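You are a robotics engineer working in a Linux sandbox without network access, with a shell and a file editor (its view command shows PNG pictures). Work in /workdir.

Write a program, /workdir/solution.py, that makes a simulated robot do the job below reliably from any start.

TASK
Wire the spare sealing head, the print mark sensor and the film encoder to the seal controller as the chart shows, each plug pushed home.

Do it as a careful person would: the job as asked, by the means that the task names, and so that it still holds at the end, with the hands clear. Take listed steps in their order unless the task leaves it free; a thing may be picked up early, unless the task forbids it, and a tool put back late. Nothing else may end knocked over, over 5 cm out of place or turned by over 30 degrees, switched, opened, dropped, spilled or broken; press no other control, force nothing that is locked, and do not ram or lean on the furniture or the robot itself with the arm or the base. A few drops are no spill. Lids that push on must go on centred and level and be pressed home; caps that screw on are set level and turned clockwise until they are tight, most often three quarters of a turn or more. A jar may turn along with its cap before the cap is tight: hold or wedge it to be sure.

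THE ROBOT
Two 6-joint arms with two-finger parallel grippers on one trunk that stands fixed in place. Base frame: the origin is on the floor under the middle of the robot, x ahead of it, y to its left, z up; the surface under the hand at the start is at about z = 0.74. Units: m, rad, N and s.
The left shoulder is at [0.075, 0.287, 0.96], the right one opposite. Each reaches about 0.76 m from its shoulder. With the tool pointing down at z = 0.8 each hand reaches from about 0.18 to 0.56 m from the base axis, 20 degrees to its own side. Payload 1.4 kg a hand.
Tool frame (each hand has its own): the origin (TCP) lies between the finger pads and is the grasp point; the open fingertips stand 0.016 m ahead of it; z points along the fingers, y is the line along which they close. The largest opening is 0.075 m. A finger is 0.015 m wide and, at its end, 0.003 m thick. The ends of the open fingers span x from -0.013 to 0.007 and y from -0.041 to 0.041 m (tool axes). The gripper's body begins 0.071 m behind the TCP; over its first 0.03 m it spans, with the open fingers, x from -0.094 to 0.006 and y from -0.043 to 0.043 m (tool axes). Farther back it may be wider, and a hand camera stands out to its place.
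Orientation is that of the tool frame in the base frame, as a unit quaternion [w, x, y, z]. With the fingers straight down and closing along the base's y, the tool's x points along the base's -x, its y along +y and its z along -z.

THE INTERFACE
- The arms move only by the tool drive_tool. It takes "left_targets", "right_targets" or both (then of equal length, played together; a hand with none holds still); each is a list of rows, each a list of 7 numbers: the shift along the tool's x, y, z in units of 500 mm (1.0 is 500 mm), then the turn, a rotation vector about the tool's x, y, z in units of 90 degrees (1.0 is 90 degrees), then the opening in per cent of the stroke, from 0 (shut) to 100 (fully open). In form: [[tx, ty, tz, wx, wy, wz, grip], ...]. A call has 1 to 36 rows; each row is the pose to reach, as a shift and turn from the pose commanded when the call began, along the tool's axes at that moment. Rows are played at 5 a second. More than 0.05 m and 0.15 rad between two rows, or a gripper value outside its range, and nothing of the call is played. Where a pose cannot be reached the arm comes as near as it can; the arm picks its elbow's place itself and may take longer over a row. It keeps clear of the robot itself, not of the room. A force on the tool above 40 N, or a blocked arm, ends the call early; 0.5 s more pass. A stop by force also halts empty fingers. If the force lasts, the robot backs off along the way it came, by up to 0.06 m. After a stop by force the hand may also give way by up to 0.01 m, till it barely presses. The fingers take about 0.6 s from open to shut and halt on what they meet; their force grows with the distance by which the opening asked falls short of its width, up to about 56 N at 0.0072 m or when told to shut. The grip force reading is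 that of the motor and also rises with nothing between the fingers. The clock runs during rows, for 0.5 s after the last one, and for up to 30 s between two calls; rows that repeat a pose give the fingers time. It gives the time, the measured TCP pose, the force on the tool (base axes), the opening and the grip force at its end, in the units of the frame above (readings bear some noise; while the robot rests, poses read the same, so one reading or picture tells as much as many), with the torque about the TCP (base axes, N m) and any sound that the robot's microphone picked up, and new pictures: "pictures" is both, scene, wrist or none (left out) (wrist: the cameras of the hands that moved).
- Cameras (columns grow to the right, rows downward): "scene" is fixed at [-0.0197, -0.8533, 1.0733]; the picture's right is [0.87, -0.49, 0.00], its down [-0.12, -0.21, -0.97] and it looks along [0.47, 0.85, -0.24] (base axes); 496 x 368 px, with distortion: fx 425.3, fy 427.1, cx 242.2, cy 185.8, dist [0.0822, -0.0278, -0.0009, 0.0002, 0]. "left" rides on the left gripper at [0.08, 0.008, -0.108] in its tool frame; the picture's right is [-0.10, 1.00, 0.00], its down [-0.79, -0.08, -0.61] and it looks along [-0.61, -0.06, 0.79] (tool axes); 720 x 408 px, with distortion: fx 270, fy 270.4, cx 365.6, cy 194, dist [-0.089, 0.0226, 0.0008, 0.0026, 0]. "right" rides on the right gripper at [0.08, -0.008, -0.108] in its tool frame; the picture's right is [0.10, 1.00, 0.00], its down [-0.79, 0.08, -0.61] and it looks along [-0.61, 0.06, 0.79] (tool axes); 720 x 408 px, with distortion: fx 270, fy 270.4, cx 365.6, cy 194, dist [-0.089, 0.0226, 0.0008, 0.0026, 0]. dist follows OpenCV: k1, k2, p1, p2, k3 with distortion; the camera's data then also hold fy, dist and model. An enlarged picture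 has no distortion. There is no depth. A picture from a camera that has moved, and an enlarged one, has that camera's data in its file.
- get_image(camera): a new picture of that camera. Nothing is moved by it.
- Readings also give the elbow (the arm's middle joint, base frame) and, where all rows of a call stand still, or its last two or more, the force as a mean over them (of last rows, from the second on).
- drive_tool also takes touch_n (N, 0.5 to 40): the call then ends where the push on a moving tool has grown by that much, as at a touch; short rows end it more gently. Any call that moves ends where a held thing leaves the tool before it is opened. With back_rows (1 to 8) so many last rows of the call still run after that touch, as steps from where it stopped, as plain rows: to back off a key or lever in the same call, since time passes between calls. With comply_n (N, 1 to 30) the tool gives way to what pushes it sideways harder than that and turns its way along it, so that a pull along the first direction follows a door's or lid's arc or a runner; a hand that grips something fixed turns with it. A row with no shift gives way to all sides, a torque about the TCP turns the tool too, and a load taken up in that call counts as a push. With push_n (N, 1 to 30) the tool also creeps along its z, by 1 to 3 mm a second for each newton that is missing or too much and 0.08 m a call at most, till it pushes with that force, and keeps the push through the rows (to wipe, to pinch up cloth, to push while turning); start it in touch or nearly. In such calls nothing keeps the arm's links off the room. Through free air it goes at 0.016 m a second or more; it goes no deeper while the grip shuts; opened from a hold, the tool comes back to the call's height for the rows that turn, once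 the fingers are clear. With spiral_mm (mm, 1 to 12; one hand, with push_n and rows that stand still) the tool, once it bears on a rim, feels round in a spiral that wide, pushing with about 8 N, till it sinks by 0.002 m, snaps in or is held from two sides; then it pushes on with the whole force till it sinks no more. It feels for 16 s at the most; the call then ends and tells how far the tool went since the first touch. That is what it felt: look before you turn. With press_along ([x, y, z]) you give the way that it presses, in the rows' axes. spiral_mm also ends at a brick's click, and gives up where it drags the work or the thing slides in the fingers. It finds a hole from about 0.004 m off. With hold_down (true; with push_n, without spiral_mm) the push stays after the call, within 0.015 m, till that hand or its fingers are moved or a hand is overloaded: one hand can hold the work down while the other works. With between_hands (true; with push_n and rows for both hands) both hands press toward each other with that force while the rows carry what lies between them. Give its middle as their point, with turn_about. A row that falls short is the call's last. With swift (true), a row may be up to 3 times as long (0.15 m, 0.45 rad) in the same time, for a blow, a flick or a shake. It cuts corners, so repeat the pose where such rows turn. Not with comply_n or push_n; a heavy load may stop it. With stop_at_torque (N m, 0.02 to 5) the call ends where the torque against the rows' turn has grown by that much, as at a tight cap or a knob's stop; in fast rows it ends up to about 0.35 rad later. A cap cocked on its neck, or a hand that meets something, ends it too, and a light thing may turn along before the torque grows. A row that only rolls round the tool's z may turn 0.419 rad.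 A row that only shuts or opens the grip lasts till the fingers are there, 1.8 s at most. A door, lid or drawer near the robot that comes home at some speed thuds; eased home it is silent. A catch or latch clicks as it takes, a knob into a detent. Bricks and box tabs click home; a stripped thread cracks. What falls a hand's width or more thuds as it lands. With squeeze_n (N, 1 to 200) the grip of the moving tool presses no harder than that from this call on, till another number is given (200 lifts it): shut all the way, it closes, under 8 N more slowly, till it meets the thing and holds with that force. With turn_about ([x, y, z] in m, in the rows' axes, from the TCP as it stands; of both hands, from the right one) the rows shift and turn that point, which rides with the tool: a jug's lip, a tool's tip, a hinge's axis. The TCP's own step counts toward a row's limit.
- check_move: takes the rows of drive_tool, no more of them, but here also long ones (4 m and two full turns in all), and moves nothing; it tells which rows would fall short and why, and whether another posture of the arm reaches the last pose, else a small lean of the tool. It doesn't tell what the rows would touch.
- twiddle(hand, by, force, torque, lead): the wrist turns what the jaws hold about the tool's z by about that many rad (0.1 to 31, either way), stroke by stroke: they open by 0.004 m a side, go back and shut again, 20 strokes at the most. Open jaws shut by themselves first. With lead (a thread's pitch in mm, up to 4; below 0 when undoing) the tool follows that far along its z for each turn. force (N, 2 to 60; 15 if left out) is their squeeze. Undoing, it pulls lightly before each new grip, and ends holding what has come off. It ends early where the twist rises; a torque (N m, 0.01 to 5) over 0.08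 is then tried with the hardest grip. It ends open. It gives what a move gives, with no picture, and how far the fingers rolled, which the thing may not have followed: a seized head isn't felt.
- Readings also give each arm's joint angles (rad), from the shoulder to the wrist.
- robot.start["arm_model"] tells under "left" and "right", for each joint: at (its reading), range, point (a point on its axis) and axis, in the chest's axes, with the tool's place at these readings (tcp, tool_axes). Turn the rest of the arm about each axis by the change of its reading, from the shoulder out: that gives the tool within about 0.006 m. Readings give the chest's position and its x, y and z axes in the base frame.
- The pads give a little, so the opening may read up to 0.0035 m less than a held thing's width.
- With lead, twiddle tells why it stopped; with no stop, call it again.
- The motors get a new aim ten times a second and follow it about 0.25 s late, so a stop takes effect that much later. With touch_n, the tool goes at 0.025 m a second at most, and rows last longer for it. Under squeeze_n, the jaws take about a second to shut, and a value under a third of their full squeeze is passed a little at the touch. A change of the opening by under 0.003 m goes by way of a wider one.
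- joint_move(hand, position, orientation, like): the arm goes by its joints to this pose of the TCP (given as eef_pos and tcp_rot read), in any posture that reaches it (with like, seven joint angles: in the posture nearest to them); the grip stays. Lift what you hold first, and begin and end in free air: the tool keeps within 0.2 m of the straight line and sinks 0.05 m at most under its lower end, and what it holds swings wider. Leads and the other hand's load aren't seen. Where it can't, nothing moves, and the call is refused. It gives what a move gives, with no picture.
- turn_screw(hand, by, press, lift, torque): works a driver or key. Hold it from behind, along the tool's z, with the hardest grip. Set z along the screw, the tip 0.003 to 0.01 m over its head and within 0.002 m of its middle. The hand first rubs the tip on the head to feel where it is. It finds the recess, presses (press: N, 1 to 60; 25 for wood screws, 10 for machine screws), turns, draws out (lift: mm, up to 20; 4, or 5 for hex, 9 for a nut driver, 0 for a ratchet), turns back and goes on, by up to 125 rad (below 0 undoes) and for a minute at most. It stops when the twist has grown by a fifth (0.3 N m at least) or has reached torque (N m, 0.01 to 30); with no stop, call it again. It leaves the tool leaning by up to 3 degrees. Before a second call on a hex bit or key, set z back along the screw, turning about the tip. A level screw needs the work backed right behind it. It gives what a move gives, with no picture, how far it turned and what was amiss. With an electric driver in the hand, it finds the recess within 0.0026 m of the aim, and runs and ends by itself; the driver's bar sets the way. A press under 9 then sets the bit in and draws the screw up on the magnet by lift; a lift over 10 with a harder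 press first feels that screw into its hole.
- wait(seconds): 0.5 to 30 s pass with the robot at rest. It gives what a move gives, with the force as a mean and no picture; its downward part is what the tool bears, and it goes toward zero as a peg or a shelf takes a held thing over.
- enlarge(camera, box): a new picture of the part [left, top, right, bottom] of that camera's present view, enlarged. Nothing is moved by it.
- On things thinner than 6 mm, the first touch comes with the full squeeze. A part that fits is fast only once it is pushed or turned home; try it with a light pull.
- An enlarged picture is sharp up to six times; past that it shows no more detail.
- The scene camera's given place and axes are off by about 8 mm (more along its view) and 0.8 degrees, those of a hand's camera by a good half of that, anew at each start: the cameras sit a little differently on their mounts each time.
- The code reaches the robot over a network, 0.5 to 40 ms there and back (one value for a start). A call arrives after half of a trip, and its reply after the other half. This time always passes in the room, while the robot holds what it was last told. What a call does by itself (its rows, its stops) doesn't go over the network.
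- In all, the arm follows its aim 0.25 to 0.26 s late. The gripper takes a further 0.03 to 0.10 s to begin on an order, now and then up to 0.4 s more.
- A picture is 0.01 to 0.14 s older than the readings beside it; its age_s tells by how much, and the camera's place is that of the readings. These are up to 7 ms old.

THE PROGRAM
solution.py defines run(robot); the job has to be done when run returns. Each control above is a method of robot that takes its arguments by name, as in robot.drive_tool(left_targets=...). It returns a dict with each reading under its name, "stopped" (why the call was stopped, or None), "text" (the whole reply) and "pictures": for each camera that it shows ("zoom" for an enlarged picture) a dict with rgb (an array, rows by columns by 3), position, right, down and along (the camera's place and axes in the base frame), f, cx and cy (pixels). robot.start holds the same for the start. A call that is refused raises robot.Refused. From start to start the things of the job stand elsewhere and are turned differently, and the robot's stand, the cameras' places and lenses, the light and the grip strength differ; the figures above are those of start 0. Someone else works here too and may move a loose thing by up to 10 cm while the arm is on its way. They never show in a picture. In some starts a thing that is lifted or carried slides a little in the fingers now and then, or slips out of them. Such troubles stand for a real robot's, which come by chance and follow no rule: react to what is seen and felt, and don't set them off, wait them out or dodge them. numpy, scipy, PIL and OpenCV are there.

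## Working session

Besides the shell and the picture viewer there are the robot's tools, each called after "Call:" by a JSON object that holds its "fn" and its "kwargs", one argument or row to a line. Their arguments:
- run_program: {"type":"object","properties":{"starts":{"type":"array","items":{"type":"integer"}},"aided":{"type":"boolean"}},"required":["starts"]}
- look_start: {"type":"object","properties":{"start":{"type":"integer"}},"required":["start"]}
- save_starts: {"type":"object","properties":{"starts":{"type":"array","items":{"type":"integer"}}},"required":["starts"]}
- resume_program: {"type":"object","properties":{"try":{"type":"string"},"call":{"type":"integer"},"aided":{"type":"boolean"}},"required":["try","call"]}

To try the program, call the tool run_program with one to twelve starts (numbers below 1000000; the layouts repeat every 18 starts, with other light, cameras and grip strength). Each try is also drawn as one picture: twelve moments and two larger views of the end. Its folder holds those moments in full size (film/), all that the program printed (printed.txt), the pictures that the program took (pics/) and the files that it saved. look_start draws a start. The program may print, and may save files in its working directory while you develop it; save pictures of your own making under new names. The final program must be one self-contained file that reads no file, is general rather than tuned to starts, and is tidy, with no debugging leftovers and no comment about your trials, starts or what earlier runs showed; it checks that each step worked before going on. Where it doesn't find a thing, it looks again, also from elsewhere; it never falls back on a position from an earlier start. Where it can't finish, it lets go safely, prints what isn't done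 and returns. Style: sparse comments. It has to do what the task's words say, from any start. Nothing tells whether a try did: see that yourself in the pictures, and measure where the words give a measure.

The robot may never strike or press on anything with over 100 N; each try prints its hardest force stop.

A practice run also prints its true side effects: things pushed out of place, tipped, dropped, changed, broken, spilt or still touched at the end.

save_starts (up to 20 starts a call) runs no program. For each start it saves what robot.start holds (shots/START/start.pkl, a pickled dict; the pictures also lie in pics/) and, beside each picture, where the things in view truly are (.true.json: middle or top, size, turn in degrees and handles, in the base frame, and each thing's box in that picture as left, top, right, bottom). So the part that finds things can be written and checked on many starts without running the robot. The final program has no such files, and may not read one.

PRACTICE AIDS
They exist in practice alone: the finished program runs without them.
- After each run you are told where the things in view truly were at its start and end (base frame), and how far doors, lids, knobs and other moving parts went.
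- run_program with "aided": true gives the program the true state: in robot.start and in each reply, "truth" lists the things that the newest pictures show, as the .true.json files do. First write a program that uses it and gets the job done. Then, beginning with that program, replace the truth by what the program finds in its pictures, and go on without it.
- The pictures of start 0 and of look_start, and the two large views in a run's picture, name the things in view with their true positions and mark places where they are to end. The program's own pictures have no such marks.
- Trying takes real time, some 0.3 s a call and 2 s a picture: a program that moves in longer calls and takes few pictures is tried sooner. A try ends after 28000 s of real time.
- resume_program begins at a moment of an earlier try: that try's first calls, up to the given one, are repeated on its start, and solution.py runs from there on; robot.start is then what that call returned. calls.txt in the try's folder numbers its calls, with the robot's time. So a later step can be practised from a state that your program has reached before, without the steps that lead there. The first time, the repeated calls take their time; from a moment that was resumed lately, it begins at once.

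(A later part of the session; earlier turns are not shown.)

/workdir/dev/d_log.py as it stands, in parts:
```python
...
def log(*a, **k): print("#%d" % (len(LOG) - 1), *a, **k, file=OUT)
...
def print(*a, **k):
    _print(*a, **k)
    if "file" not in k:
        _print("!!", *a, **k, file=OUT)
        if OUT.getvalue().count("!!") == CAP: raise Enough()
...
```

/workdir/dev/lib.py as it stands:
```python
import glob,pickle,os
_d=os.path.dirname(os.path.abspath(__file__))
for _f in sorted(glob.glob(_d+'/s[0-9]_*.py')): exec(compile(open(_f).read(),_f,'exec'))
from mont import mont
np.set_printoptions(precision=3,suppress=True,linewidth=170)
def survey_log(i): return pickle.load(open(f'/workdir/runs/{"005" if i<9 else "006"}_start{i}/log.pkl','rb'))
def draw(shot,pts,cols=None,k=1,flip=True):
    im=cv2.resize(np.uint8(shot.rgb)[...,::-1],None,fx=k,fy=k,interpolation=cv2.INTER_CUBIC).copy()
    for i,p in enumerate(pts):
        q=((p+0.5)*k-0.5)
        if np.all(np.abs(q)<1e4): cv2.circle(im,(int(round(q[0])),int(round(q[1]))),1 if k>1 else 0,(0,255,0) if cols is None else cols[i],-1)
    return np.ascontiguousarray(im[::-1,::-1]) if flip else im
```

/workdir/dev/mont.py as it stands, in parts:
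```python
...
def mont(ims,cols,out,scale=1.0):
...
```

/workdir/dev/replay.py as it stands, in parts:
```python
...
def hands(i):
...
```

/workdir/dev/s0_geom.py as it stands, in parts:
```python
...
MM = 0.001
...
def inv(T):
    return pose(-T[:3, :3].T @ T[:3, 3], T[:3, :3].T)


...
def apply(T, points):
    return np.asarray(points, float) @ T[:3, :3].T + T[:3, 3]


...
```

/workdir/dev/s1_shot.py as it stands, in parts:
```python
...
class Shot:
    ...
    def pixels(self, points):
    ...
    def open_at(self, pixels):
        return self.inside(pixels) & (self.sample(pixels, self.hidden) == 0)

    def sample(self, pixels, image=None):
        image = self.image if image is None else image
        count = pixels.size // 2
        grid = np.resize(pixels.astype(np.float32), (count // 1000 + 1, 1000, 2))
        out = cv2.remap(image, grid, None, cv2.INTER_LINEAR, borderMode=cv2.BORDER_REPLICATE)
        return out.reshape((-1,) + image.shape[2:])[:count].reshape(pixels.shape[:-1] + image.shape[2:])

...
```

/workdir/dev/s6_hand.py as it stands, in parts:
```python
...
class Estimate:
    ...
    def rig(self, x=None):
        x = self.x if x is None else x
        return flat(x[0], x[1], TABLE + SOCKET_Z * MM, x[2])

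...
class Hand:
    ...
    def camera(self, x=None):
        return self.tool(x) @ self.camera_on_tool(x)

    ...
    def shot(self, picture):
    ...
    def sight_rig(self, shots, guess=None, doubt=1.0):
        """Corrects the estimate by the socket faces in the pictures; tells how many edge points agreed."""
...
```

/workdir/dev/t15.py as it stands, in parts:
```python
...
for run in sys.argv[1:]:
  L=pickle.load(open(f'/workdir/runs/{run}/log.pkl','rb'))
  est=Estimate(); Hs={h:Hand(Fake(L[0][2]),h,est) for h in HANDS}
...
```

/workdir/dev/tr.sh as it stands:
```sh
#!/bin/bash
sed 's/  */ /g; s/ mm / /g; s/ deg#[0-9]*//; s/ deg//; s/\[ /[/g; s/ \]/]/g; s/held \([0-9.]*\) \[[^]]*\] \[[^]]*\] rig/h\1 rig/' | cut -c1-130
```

View /workdir/runs/016_start0/film.png

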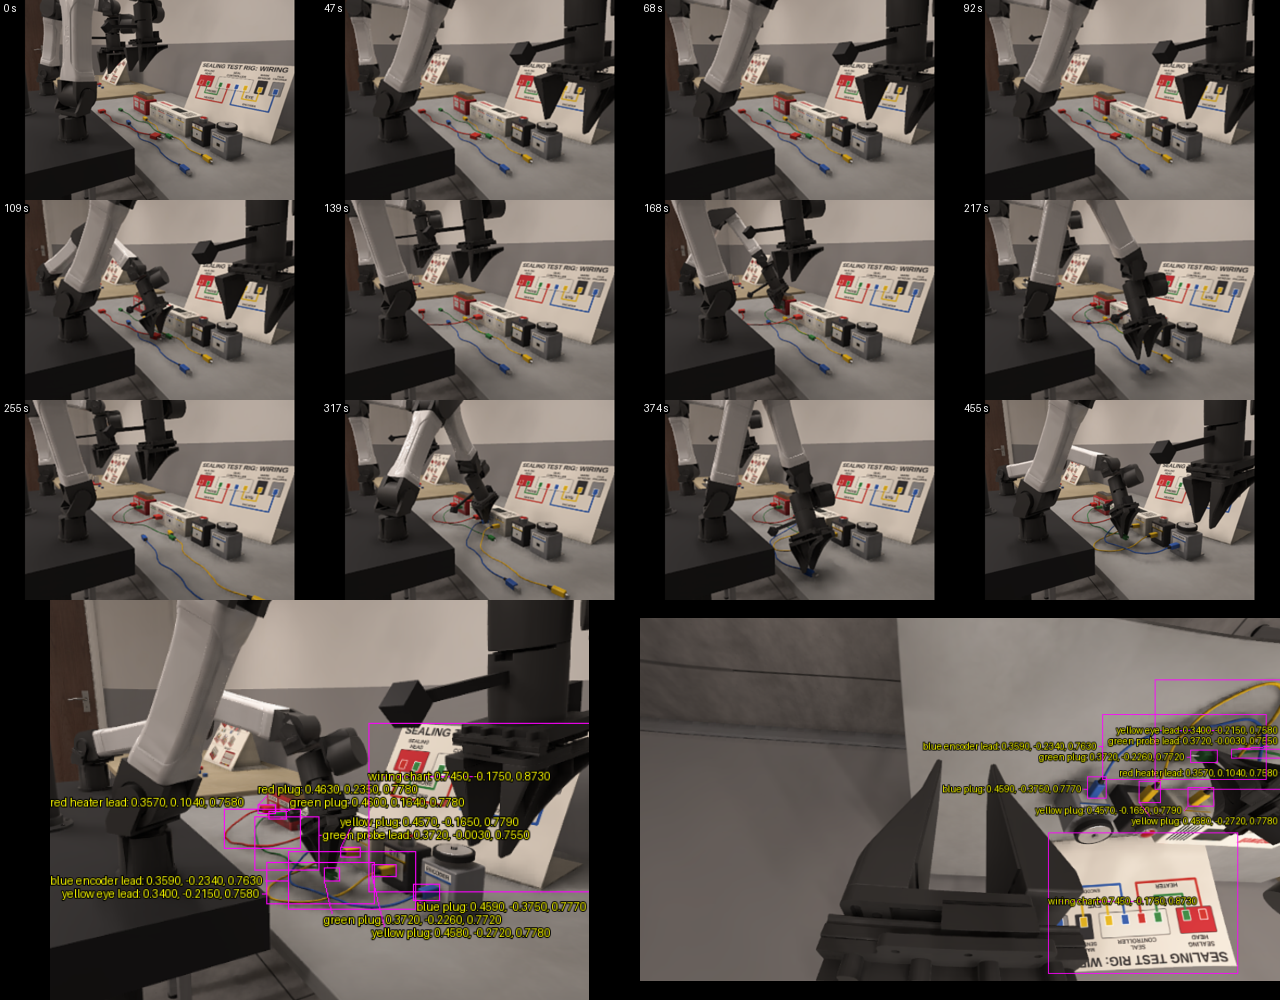

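```bash
cd /workdir && grep -E "trouble" runs/016_start0/trace.txt | cut -c1-500; sed -n '/#191 STEP/,/#285 STEP/p' runs/016_start4/trace.txt | dev/tr.sh | head -120
```

```text
#20    trouble ["left hand out of reach, approached as far as the arm can: row 13 (row 13: the arm can't take that pose from this posture; short by 0.011 m and 0.035 rad)"]
#26    trouble ["left hand out of reach, approached as far as the arm can: row 13 (row 13: the arm can't take that pose from this posture; short by 0.01 m and 0.035 rad)"]
#32    trouble ["left hand out of reach, approached as far as the arm can: row 13 (row 13: the arm can't take that pose from this posture; short by 0.016 m and 0.052 rad)"]
#286    trouble ['left hand out of reach, approached as far as the arm can: row 2 (row 2: the arm is stretched; short by 0.019 m and 0.017 rad)']
#191 STEP connect yellow (-105,) t=305
#195 close 0.71 1 [-2.1 0.3 0.4] [-0.4 0.4 4.7]
#195 grip 4.2 right y-24 l18 t30 38
#196 down miss [-6. -0.9 -4.4]
#198 width -1.1
#201 held 0.38 [9.3 2.3 2.9] [-1.5 4.3 5.] hold [-36.1 0.5 7.7] [1.6 -4.3 -5.] room 15.5
#204 h0.40 rig 508 tip [-19. 82.5 21.] [13.4 -2.1 7.8]
#204 hold [-36.5 0.5 7.7] [1.5 -4.4 -5.2] room 15.9
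#205 trouble ['stopped in row 3 (right hand): the arm was blocked; the commanded pose is now the measured one']
#207 trouble ['stopped in row 2 (right hand): the arm was blocked; the commanded pose is now the measured one']
#209 trouble ['stopped in row 2 (right hand): the arm was blocked; the commanded pose is now the measured one']
#211 h0.43 rig 470 tip [-2.2 90.6 26.9] [19.2 1. 5.1]
#214 trouble ['stopped in row 2 (right hand): the arm was blocked; the commanded pose is now the measured one']
#216 trouble ['stopped in row 2 (right hand): the arm was blocked; the commanded pose is now the measured one']
#218 h0.42 rig 442 tip [-5.9 94. 37.9] [19.8 -4.8 6.7]
#220 trouble ['stopped in row 2 (right hand): the arm was blocked; the commanded pose is now the measured one']
#222 trouble ['stopped in row 3 (right hand): the arm was blocked; the commanded pose is now the measured one']
#225 h0.55 rig 542 tip [-4.1 78.6 29.7] [13.3 -2.8 6.]
#226 trouble ['stopped in row 3 (right hand): the arm was blocked; the commanded pose is now the measured one']
#228 trouble ['stopped in row 3 (right hand): the arm was blocked; the commanded pose is now the measured one']
#230 trouble ['stopped in row 2 (right hand): the arm was blocked; the commanded pose is now the measured one']
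#232 h0.43 rig 421 tip [-1.4 94.8 36.7] [18.5 -2.9 6.8]
#234 trouble ['stopped in row 2 (right hand): the arm was blocked; the commanded pose is now the measured one']
#236 trouble ['stopped in row 2 (right hand): the arm was blocked; the commanded pose is now the measured one']
#239 h0.48 rig 469 tip [-2.3 73.5 28.9] [12.8 -3.3 5.1]
#241 press [3.5] tip 2.7 
#242 press [6] tip 3.8 
#243 press [9] tip 4.9 
#244 press [12, 20, 20, 20, 0] tip 1.9 
#246 h0.49 rig 519 tip [-2.5 72.6 26.] [11. -0.6 6.3]
#250 h0.41 rig 535 tip [-8.1 69.3 28.] [11.2 -3.5 4.9]
#250 hold [-39. 0.2 8.7] [-0.2 -5.4 -1.8] room 19.6
#251 trouble ['stopped in row 2 (right hand): the arm was blocked; the commanded pose is now the measured one']
#257 h0.34 rig 309 tip [0.5 -6.9 -8.] [-1.1 -0.3 -2.2]
#264 h0.34 rig 491 tip [-1.4 0.6 0.1] [-0.3 -0.3 -0.8]
#266 press [3.5] tip 5.4 
#267 press [6] tip 6.5 
#268 press [9] tip 7.5 
#269 press [12, 20, 20, 20, 0] tip 5.3 
#271 h0.37 rig 512 tip [7. -27.7 5.4] [-6.2 -0.2 -1.5]
#273 press [12, 24, 24, 24, 0] tip 5.1 
#275 h0.25 rig 560 tip [2.4 -30.8 -1.4] [-6.8 8.4 -1.7]
#277 press [12, 28, 28, 28, 0] tip 4.5 
#279 h0.32 rig 512 tip [8.8 -34.9 8.8] [-6.8 6.7 -1.1]
#285 survey b(219,-84,84) y(118,-390,-59) b(158,-532,-66) 
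#285 STEP connect blue (-35,) t=423
```

View /workdir/runs/016_start4/film.png

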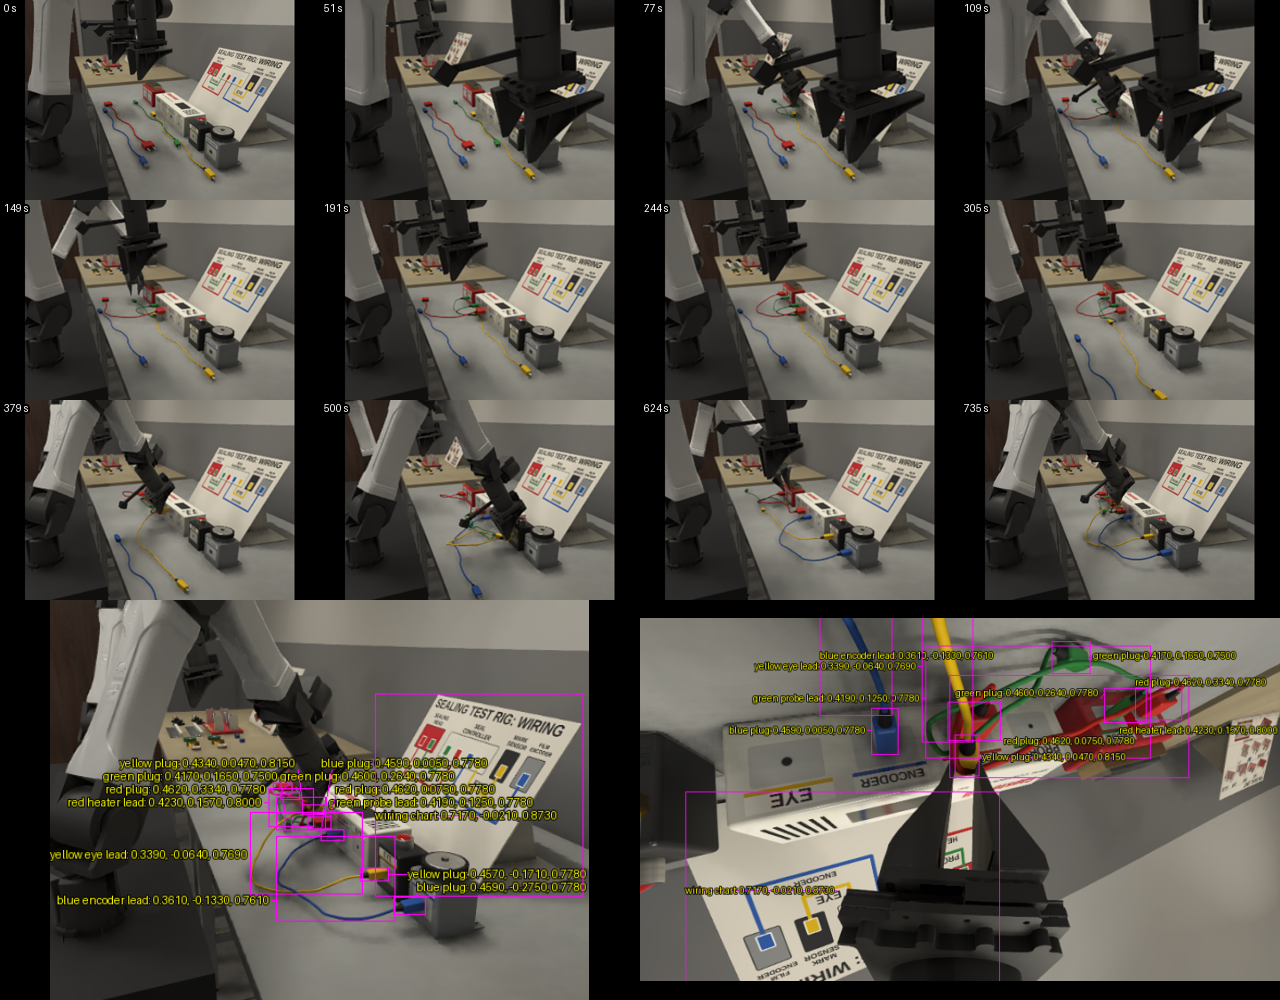

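```bash
cd /workdir && cat dev/mont.py; cat dev/t18.py; cat dev/replay.py; ls runs/016_start4/pics | grep png | tr '\n' ' ' | cut -c1-2500
```

```text
import sys,cv2,numpy as np
def mont(ims,cols,out,scale=1.0):
    h=max(i.shape[0] for i in ims); w=max(i.shape[1] for i in ims)
    rows=-(-len(ims)//cols)
    M=np.zeros((rows*h,cols*w,3),np.uint8)
    for k,i in enumerate(ims):
        if i.ndim==2: i=np.dstack([i]*3)
        M[k//cols*h:k//cols*h+i.shape[0],k%cols*w:k%cols*w+i.shape[1]]=i
    if scale!=1: M=cv2.resize(M,None,fx=scale,fy=scale,interpolation=cv2.INTER_AREA)
    cv2.imwrite(out,M)
if __name__=='__main__':
    out,cols,scale=sys.argv[1],int(sys.argv[2]),float(sys.argv[3])
    ims=[]
    for f in sys.argv[4:]:
        i=cv2.imread(f)
        if i.shape[1]==720: i=np.ascontiguousarray(i[::-1,::-1])
        cv2.putText(i,f.split('/')[-1][:-4],(5,15),0,0.5,(0,255,255),1)
        ims.append(i)
    mont(ims,cols,out,scale)
from replay import *
import sys
out=[]
for i in map(int,sys.argv[1:]):
    L,est,Hs=hands(i); acc=0; n=0
    for h,H in Hs.items():
        s=H.shot(L[1][2]['pictures'][h]); H.sight_rig([s])
        x,y=np.meshgrid(np.arange(0.06,-0.40,-4*MM),np.arange(0.85,-0.85,-4*MM),indexing='ij')
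        p=apply(inv(H.camera())@est.rig(),np.stack([x,y,0*x-0.0375],-1)); at=s.pixels(p)
        w=(s.open_at(at)*(p[...,2]>0.05)*np.exp(np.clip(y*H.side*60,-20,20)))[...,None]
        acc=acc+s.sample(at)*w; n=n+w+1e-30
    im=np.uint8(acc/n)[...,::-1].copy()
    for yy in (-0.6,-0.5,0.5,0.6): im[::3,int((0.85-yy)/0.004)]=(0,255,255)
    for xx in (-0.2,-0.3): im[int((0.06-xx)/0.004),::3]=(0,255,255)
    cv2.putText(im,'%d %.2f %.2f'%(i,*est.x[:2]),(5,110),0,0.5,(255,255,255),1); out.append(im)
mont(out,3,'../my/m.png',1.1)
from lib import *
from lib import _d
class Fake:
    def __init__(s,start): s.start=start
import json
def truth(i):
    T={}
    for f in glob.glob(f'/workdir/shots/{i}/pics/*.true.json'):
        for t in json.load(open(f))['things']:
            if t['name'].endswith('plug'): T[t['name'].split()[0],round(t['centre'][1],2)]=t
    out={c:[] for c in COLOURS}
    for (c,_),t in sorted(T.items(),key=lambda kv:-kv[0][1]):
        out[c].append(true_pose(t))
    return out
def true_pose(t):
    c=t['name'].split()[0]; half=(PLUGS[c][0]+12+PLUGS[c][3])/2
    return flat(*t['centre'],(t['yaw']+90)*DEG)@pose(((half-PLUGS[c][3])*MM,0,0))
def hands(i):
    L=survey_log(i); est=Estimate(); est.x=pickle.load(open(f'{_d}/est{i}.pkl','rb')); Hs={}
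    f=f'{_d}/mount{i}.pkl'; M=pickle.load(open(f,'rb')) if os.path.exists(f) else {}
    for j,h in enumerate(HANDS):
        H=Hand(Fake(L[0][2]),h,est); o=L[1][2]; H.note(o)
        if h not in M:
            w=Shot(dict(o['pictures'][h],rgb=np.max([L[k][2]['pictures'][h]['rgb'] for k in (0,1,4)],0)))
            M[h]=find_mount(w,Shot(L[2+j][2]['pictures']['zoom']),H.given,H.width)
        H.mount=M[h]; Hs[h]=H
    pickle.dump(M,open(f,'wb'))
    return L,est,Hs
000_left.png 000_right.png 000_scene.png 002_left.png 003_zoom.png 005_left.png 006_zoom.png 007_zoom.png 010_right.png 011_zoom.png 013_right.png 014_zoom.png 015_zoom.png 018_left.png 021_right.png 025_left.png 026_zoom.png 033_left.png 034_zoom.png 036_left.png 037_zoom.png 040_left.png 041_zoom.png 048_left.png 049_zoom.png 054_left.png 057_right.png 061_left.png 062_zoom.png 068_left.png 069_zoom.png 072_left.png 073_zoom.png 075_left.png 076_zoom.png 083_left.png 084_zoom.png 088_left.png 091_right.png 093_left.png 097_right.png 101_left.png 102_zoom.png 107_left.png 108_zoom.png 111_left.png 112_zoom.png 114_left.png 115_zoom.png 122_left.png 123_zoom.png 127_left.png 128_right.png 131_left.png 134_right.png 138_left.png 141_right.png 145_left.png 146_zoom.png 150_left.png 151_zoom.png 154_left.png 155_zoom.png 158_left.png 159_zoom.png 163_left.png 164_zoom.png 171_left.png 172_zoom.png 176_left.png 177_right.png 179_left.png 183_right.png 186_left.png 189_right.png 193_right.png 194_zoom.png 204_left.png 205_right.png 207_right.png 208_zoom.png 219_left.png 220_right.png 223_right.png 224_zoom.png 230_right.png 231_zoom.png 233_right.png 234_zoom.png 240_right.png 241_zoom.png 248_right.png 249_zoom.png 255_right.png 256_zoom.png 263_right.png 264_zoom.png 270_right.png 271_zoom.png 277_right.png 278_zoom.png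 282_right.png 283_zoom.png 289_right.png 290_zoom.png 296_right.png 297_zoom.png 304_right.png 305_zoom.png 308_right.png 309_zoom.png 312_right.png 313_zoom.png 319_left.png 320_right.png 322_right.png 323_zoom.png 330_left.png 331_right.png 334_right.png 335_zoom.png 339_right.png 340_zoom.png 342_right.png 343_zoom.png 345_right.png 346_zoom.png 352_right.png 353_zoom.png 358_left.png 359_right.png 361_right.png 362_zoom.png 367_right.png 368_zoom.png 370_right.png 371_zoom.png 373_right.png 374_zoom.png 381_right.png 382_zoom.png 386_left.png 387_right.png 389_right.png 390_zoom.png 395_right.png 396_zoom.png 399_right.png 400_zoom.png 406_right.png 407_zoom.png 413_right.png 414_zoom.png 419_left.png 420_zoom.png 421_zoom.png 423_left.png 424_zoom.png 425_zoom.png 429_right.png 430_zoom.png 431_zoom.png 433_right.png 434_zoom.png 435_zoom.png 436_left.png 438_right.png 440_left.png 443_right.png 447_left.png 448_zoom.png 457_left.png 458_right.png 461_left.png 462_zoom.png 466_left.png 467_right.png 472_left.png 473_right.png 475_left.png 476_zoom.png 481_left.png 482_zoom.png 484_left.png 485_zoom.png 491_left.png 492_zoom.png 498_left.
```

```bash
cd /workdir && head -30 runs/016_start4/calls.txt | cut -c1-200; wc -l runs/016_start4/calls.txt; python -c "
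import pickle
L=pickle.load(open('runs/016_start4/log.pkl','rb'))
for i,l in enumerate(L[:22]): print(i,l[0],l[2].get('time') if isinstance(l[2],dict) else '', {k:(len(v) if isinstance(v,list) else v) for k,v in l[1].items()})
"; ls runs/016_start4/pics | grep png | tail -3
```

```text
1 1.9 s drive_tool
2 1.9 s get_image
3 1.9 s enlarge
4 4.3 s drive_tool
5 4.3 s get_image
6 4.4 s enlarge
7 17.9 s enlarge
8 19.6 s drive_tool
9 19.7 s get_image
10 19.7 s enlarge
11 22.1 s drive_tool
12 22.1 s get_image
13 22.1 s enlarge
14 34.3 s enlarge
15 37.1 s drive_tool
16 37.1 s get_image
17 43.7 s drive_tool
18 43.8 s get_image
19 50.9 s drive_tool
20 55.0 s drive_tool
21 55.0 s get_image
22 56.4 s enlarge
23 58.5 s drive_tool
24 59.3 s drive_tool
25 60.8 s drive_tool
26 62.2 s drive_tool
27 62.2 s get_image
28 62.2 s enlarge
29 67.0 s drive_tool
30 67.0 s get_image
486 runs/016_start4/calls.txt
0 start 0.0 {}
1 drive_tool 1.9 {'left_targets': 3}
2 get_image None {'camera': 'left'}
3 enlarge None {'camera': 'left', 'box': 4}
4 drive_tool 4.3 {'left_targets': 9}
5 get_image None {'camera': 'left'}
6 enlarge None {'camera': 'left', 'box': 4}
7 enlarge None {'camera': 'left', 'box': 4}
8 drive_tool 19.6 {'right_targets': 3}
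9 get_image None {'camera': 'right'}
10 enlarge None {'camera': 'right', 'box': 4}
11 drive_tool 22.1 {'right_targets': 9}
12 get_image None {'camera': 'right'}
13 enlarge None {'camera': 'right', 'box': 4}
14 enlarge None {'camera': 'right', 'box': 4}
15 drive_tool 37.1 {'left_targets': 7}
16 get_image None {'camera': 'left'}
17 drive_tool 43.7 {'right_targets': 7}
18 get_image None {'camera': 'right'}
19 drive_tool 50.9 {'right_targets': 10}
20 drive_tool 55.0 {'left_targets': 18}
21 get_image None {'camera': 'left'}
523_zoom.png
528_right.png
529_zoom.png
```

```bash
cd /workdir/dev && cat > pv.py <<'E'
"""pv.py RUN COLS SCALE idx... : montage of the pictures taken at (or last before) these log indices"""
import sys,pickle,glob,cv2,numpy as np
from mont import mont
def files(run):
    L=pickle.load(open(f'/workdir/runs/{run}/log.pkl','rb'))
    F=sorted(f for f in glob.glob(f'/workdir/runs/{run}/pics/*.png') if not f.split('/')[-1].startswith('000'))
    F.sort(key=lambda f:int(f.split('/')[-1].split('_')[0]))
    I=[i for i,l in enumerate(L) if l[0] in('get_image','enlarge')]
    return L,dict(zip(I,F))
if __name__=='__main__':
    L,M=files(sys.argv[1]); ims=[]
    for a in sys.argv[4:]:
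        k=max(i for i in M if i<=int(a)); im=np.ascontiguousarray(cv2.imread(M[k])[::-1,::-1])
        if im.shape[1]!=720: im=cv2.resize(im,(720,408),interpolation=cv2.INTER_AREA)
        cv2.putText(im,'%d %s'%(k,M[k].split('_')[-1][:-4]),(5,15),0,0.5,(0,255,255),1); ims.append(im)
    mont(ims,int(sys.argv[2]),'../my/m.png',float(sys.argv[3]))
E
python pv.py 016_start4 2 1 16 46 108 157 177 194 200 203 && echo ok
```

```text
ok
```

View /workdir/my/m.png

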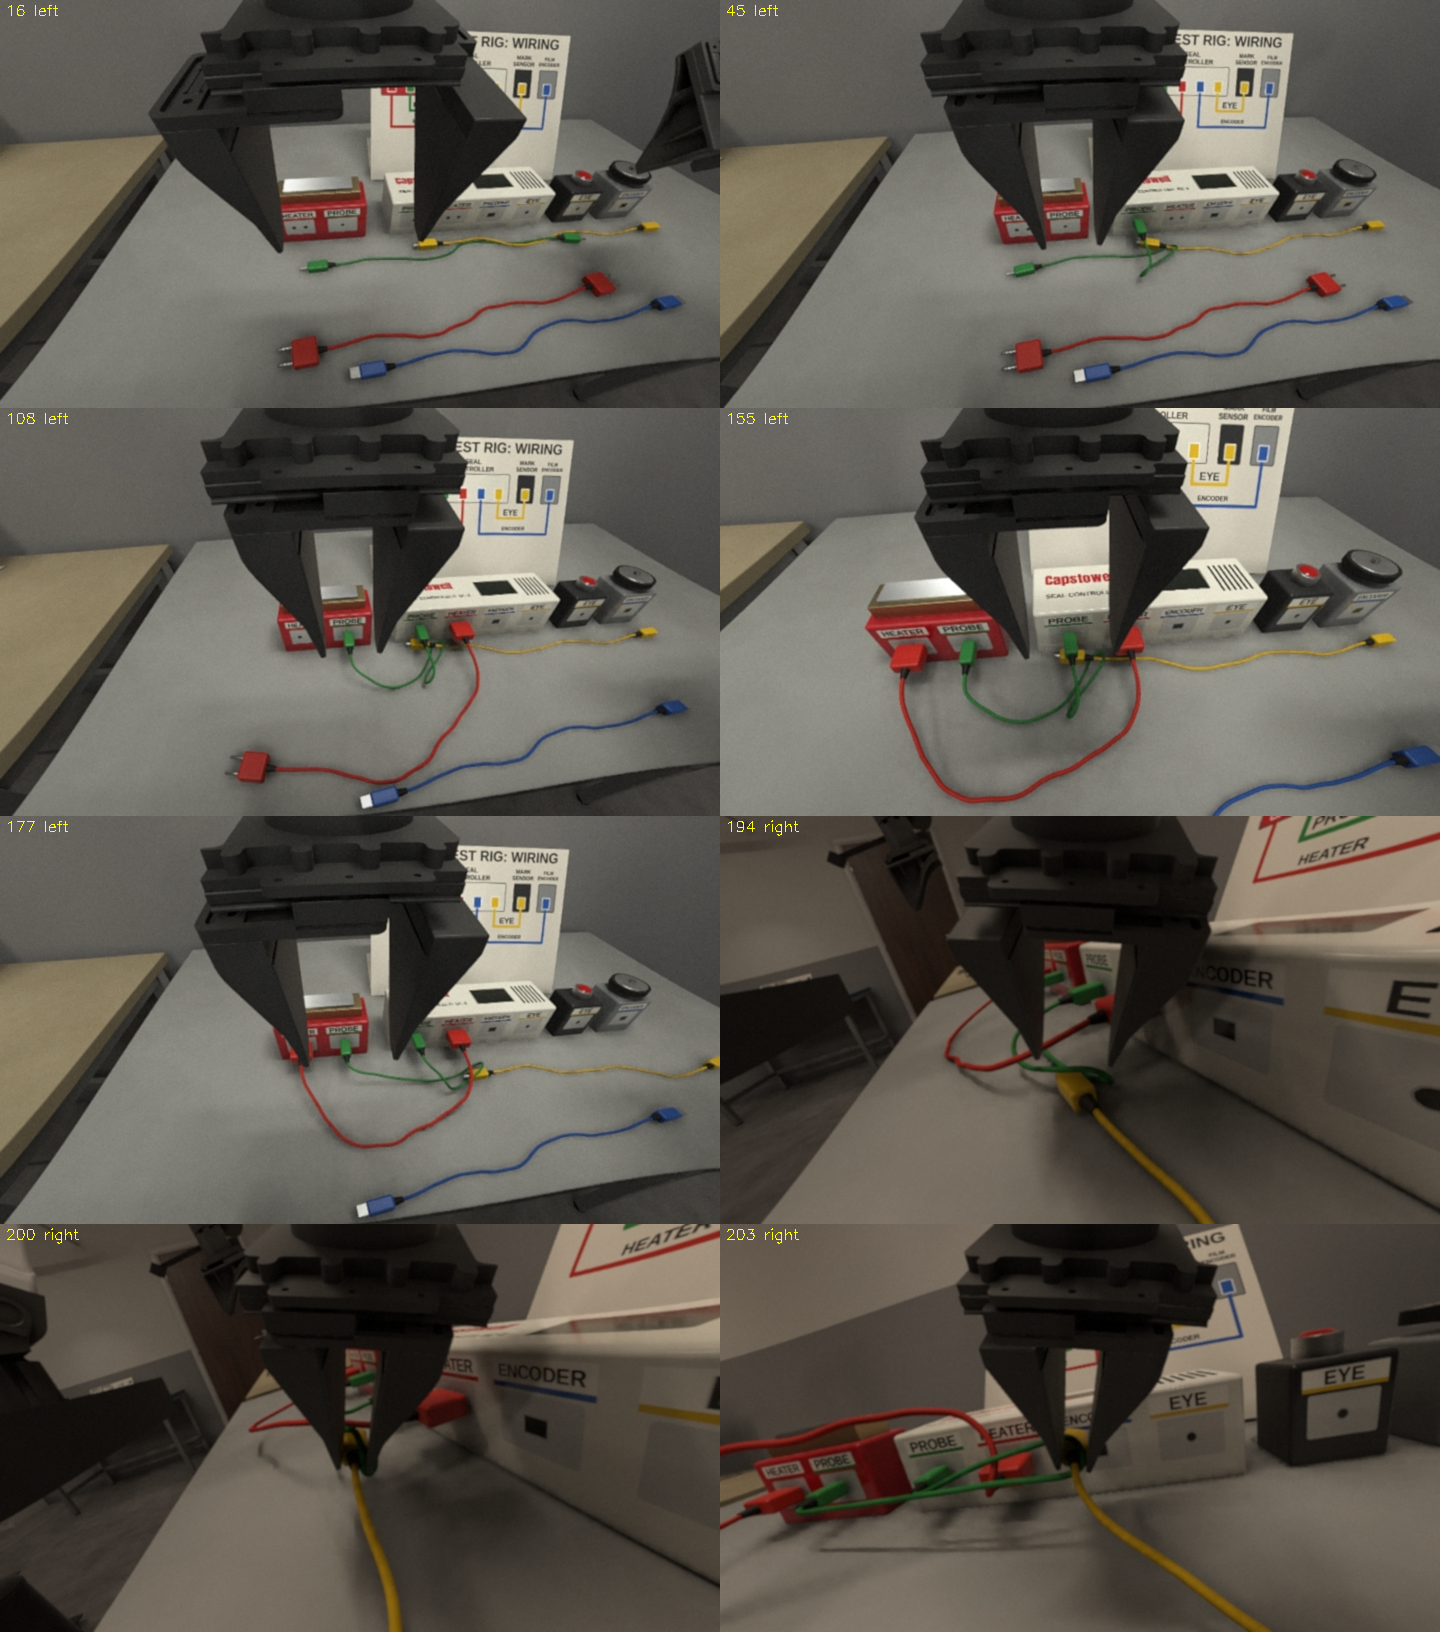

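```bash
cd /workdir/dev && cat lib.py && python - <<'E'
from replay import *
L=survey_log(4)
for i,l in enumerate(L): print(i,l[0],{k:(len(v) if k.endswith('targets') else v) for k,v in l[1].items()},list(l[2].get('pictures',{})) if isinstance(l[2],dict) else '', l[2].get('left_eef_pos'))
E
```

```text
import glob,pickle,os
_d=os.path.dirname(os.path.abspath(__file__))
for _f in sorted(glob.glob(_d+'/s[0-9]_*.py')): exec(compile(open(_f).read(),_f,'exec'))
from mont import mont
np.set_printoptions(precision=3,suppress=True,linewidth=170)
def survey_log(i): return pickle.load(open(f'/workdir/runs/{"005" if i<9 else "006"}_start{i}/log.pkl','rb'))
def draw(shot,pts,cols=None,k=1,flip=True):
    im=cv2.resize(np.uint8(shot.rgb)[...,::-1],None,fx=k,fy=k,interpolation=cv2.INTER_CUBIC).copy()
    for i,p in enumerate(pts):
        q=((p+0.5)*k-0.5)
        if np.all(np.abs(q)<1e4): cv2.circle(im,(int(round(q[0])),int(round(q[1]))),1 if k>1 else 0,(0,255,0) if cols is None else cols[i],-1)
    return np.ascontiguousarray(im[::-1,::-1]) if flip else im
0 start {} ['scene', 'right', 'left'] [0.2893, 0.1693, 0.9888]
1 drive_tool {'left_targets': 4, 'right_targets': 4, 'pictures': 'wrist'} ['right', 'left'] [0.3581, 0.1698, 0.9791]
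2 enlarge {'camera': 'left', 'box': [245, 100, 485, 236]} ['zoom'] None
3 enlarge {'camera': 'right', 'box': [245, 100, 485, 236]} ['zoom'] None
4 drive_tool {'left_targets': 9, 'right_targets': 9, 'pictures': 'wrist'} ['right', 'left'] [0.3769, 0.1298, 0.937]
5 enlarge {'camera': 'left', 'box': [180, 20, 540, 224]} ['zoom'] None
6 enlarge {'camera': 'right', 'box': [180, 20, 540, 224]} ['zoom'] None
```

```bash
cd /workdir/dev && cat > t23.py <<'E'
from replay import *
import sys
def plan_view(i,res=1.0):
    L,est,Hs=hands(i); acc=0; n=0
    for h,H in Hs.items():
        s=H.shot(L[1][2]['pictures'][h]); t=np.median(s.rgb[30:150,120:600],(0,1))+1; H.gains=t.mean()/t
        s=H.shot(L[1][2]['pictures'][h]); H.sight_rig([s])
        x,y=np.meshgrid(np.arange(0.0,-0.245,-res*MM),np.arange(0.31,-0.33,-res*MM),indexing='ij')
        p=apply(inv(H.camera())@est.rig(),np.stack([x,y,0*x-0.034],-1)); at=s.pixels(p)
        w=(s.open_at(at)*(p[...,2]>0.05)*np.exp(np.clip(y*H.side*600,-20,20)))[...,None]
        acc=acc+s.sample(at,s.rgb)*w; n=n+w+1e-30
    im=acc/n; im=np.uint8(np.clip(im*150/np.median(im),0,255))[...,::-1].copy()
    cv2.putText(im,'%d'%i,(5,235),0,0.7,(255,255,255),2); return im
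if __name__=='__main__': mont([plan_view(i,0.85) for i in map(int,sys.argv[1:])],2,'../my/m.png',1)
E
python t23.py 0 1 2 3 4 5 6 7 8 9 && echo ok
```

```text
ok
```

View /workdir/my/m.png

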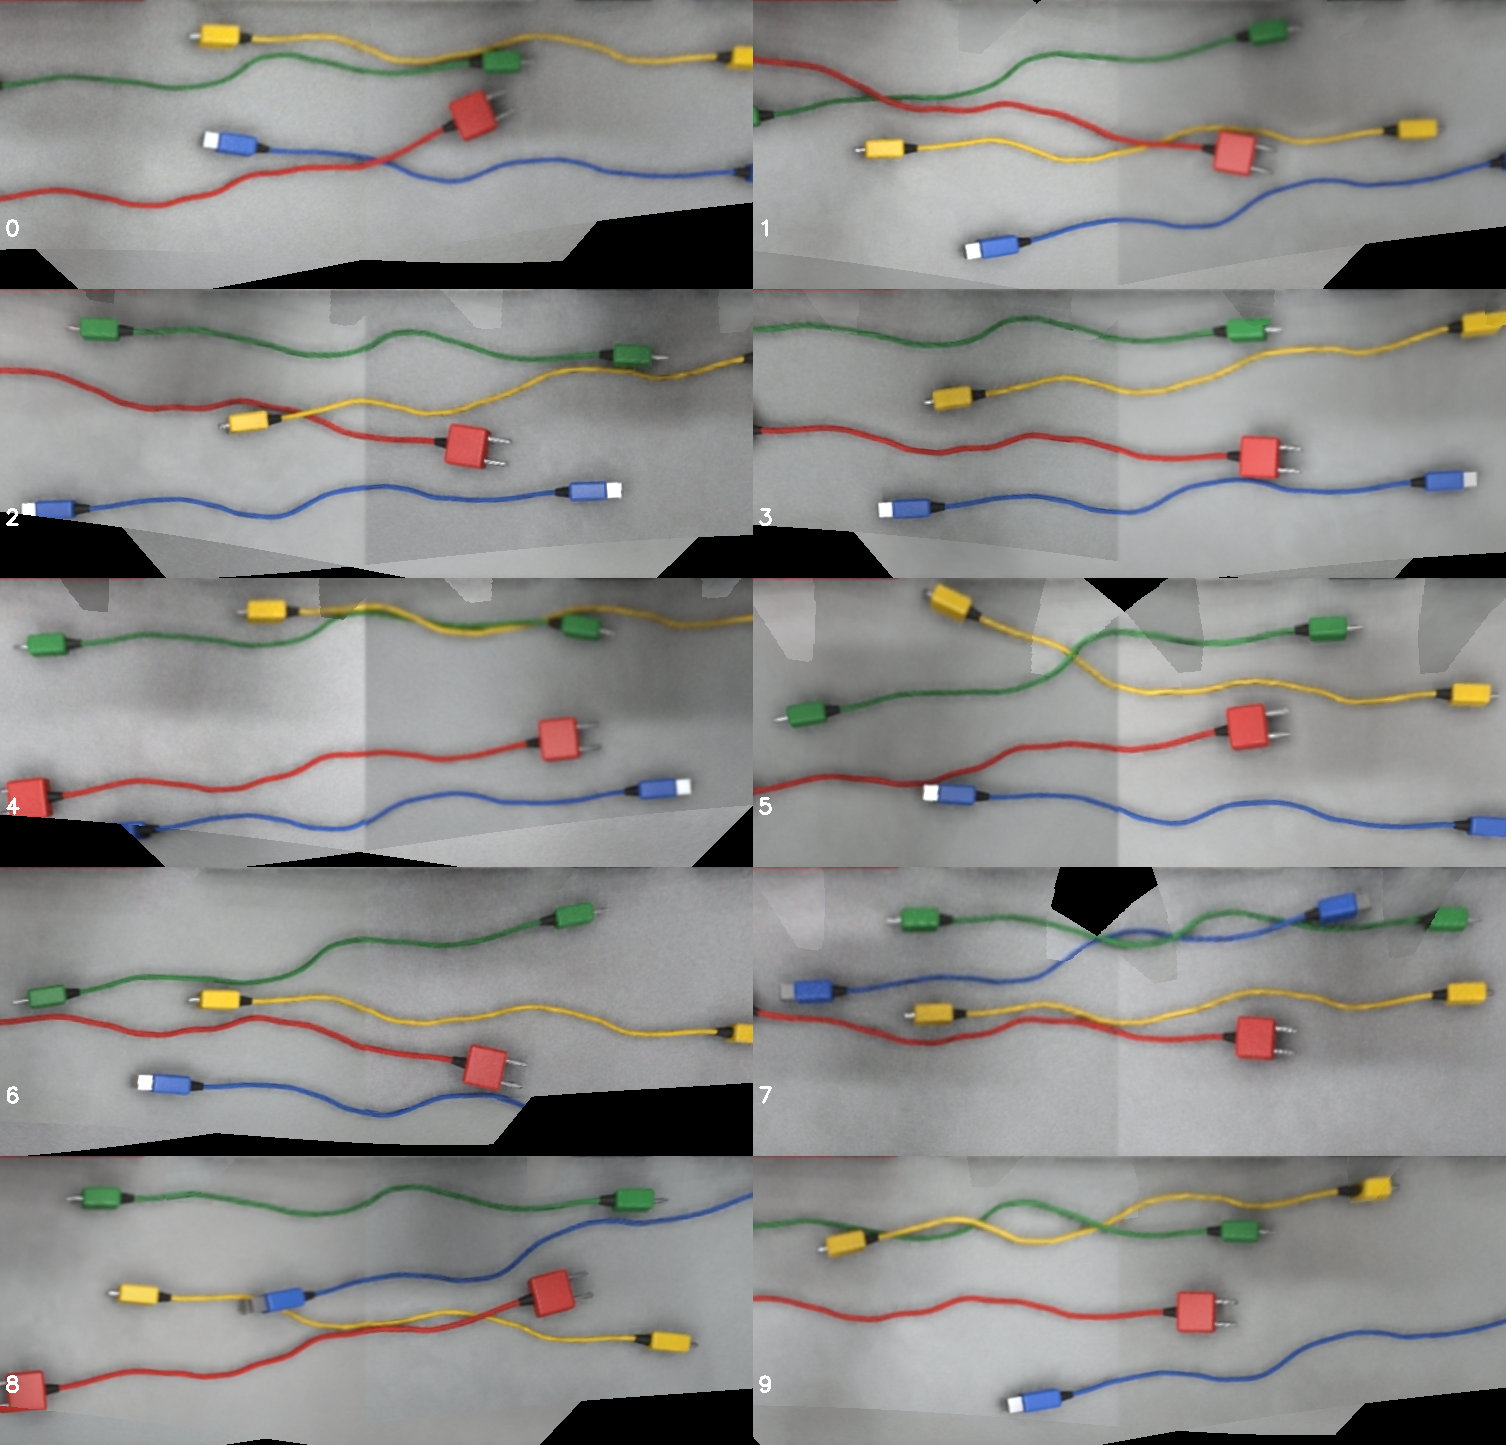

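```bash
cd /workdir/dev && python t23.py 10 11 12 13 14 15 16 17 && cp ../my/m.png ../my/m1.png && python - <<'E'
from t23 import *
ims=[]
for i,(a,b,c,d) in {4:(0,110,200,700),7:(10,120,200,700),9:(0,110,60,560),12:(0,110,200,700)}.items():
    im=plan_view(i,0.3); k=0.85/0.3
    ims.append(im[int(a*k):int(b*k),int(c*k):int(d*k)])
mont(ims,1,'../my/m2.png',1)
E
echo ok
```

```text
ok
```

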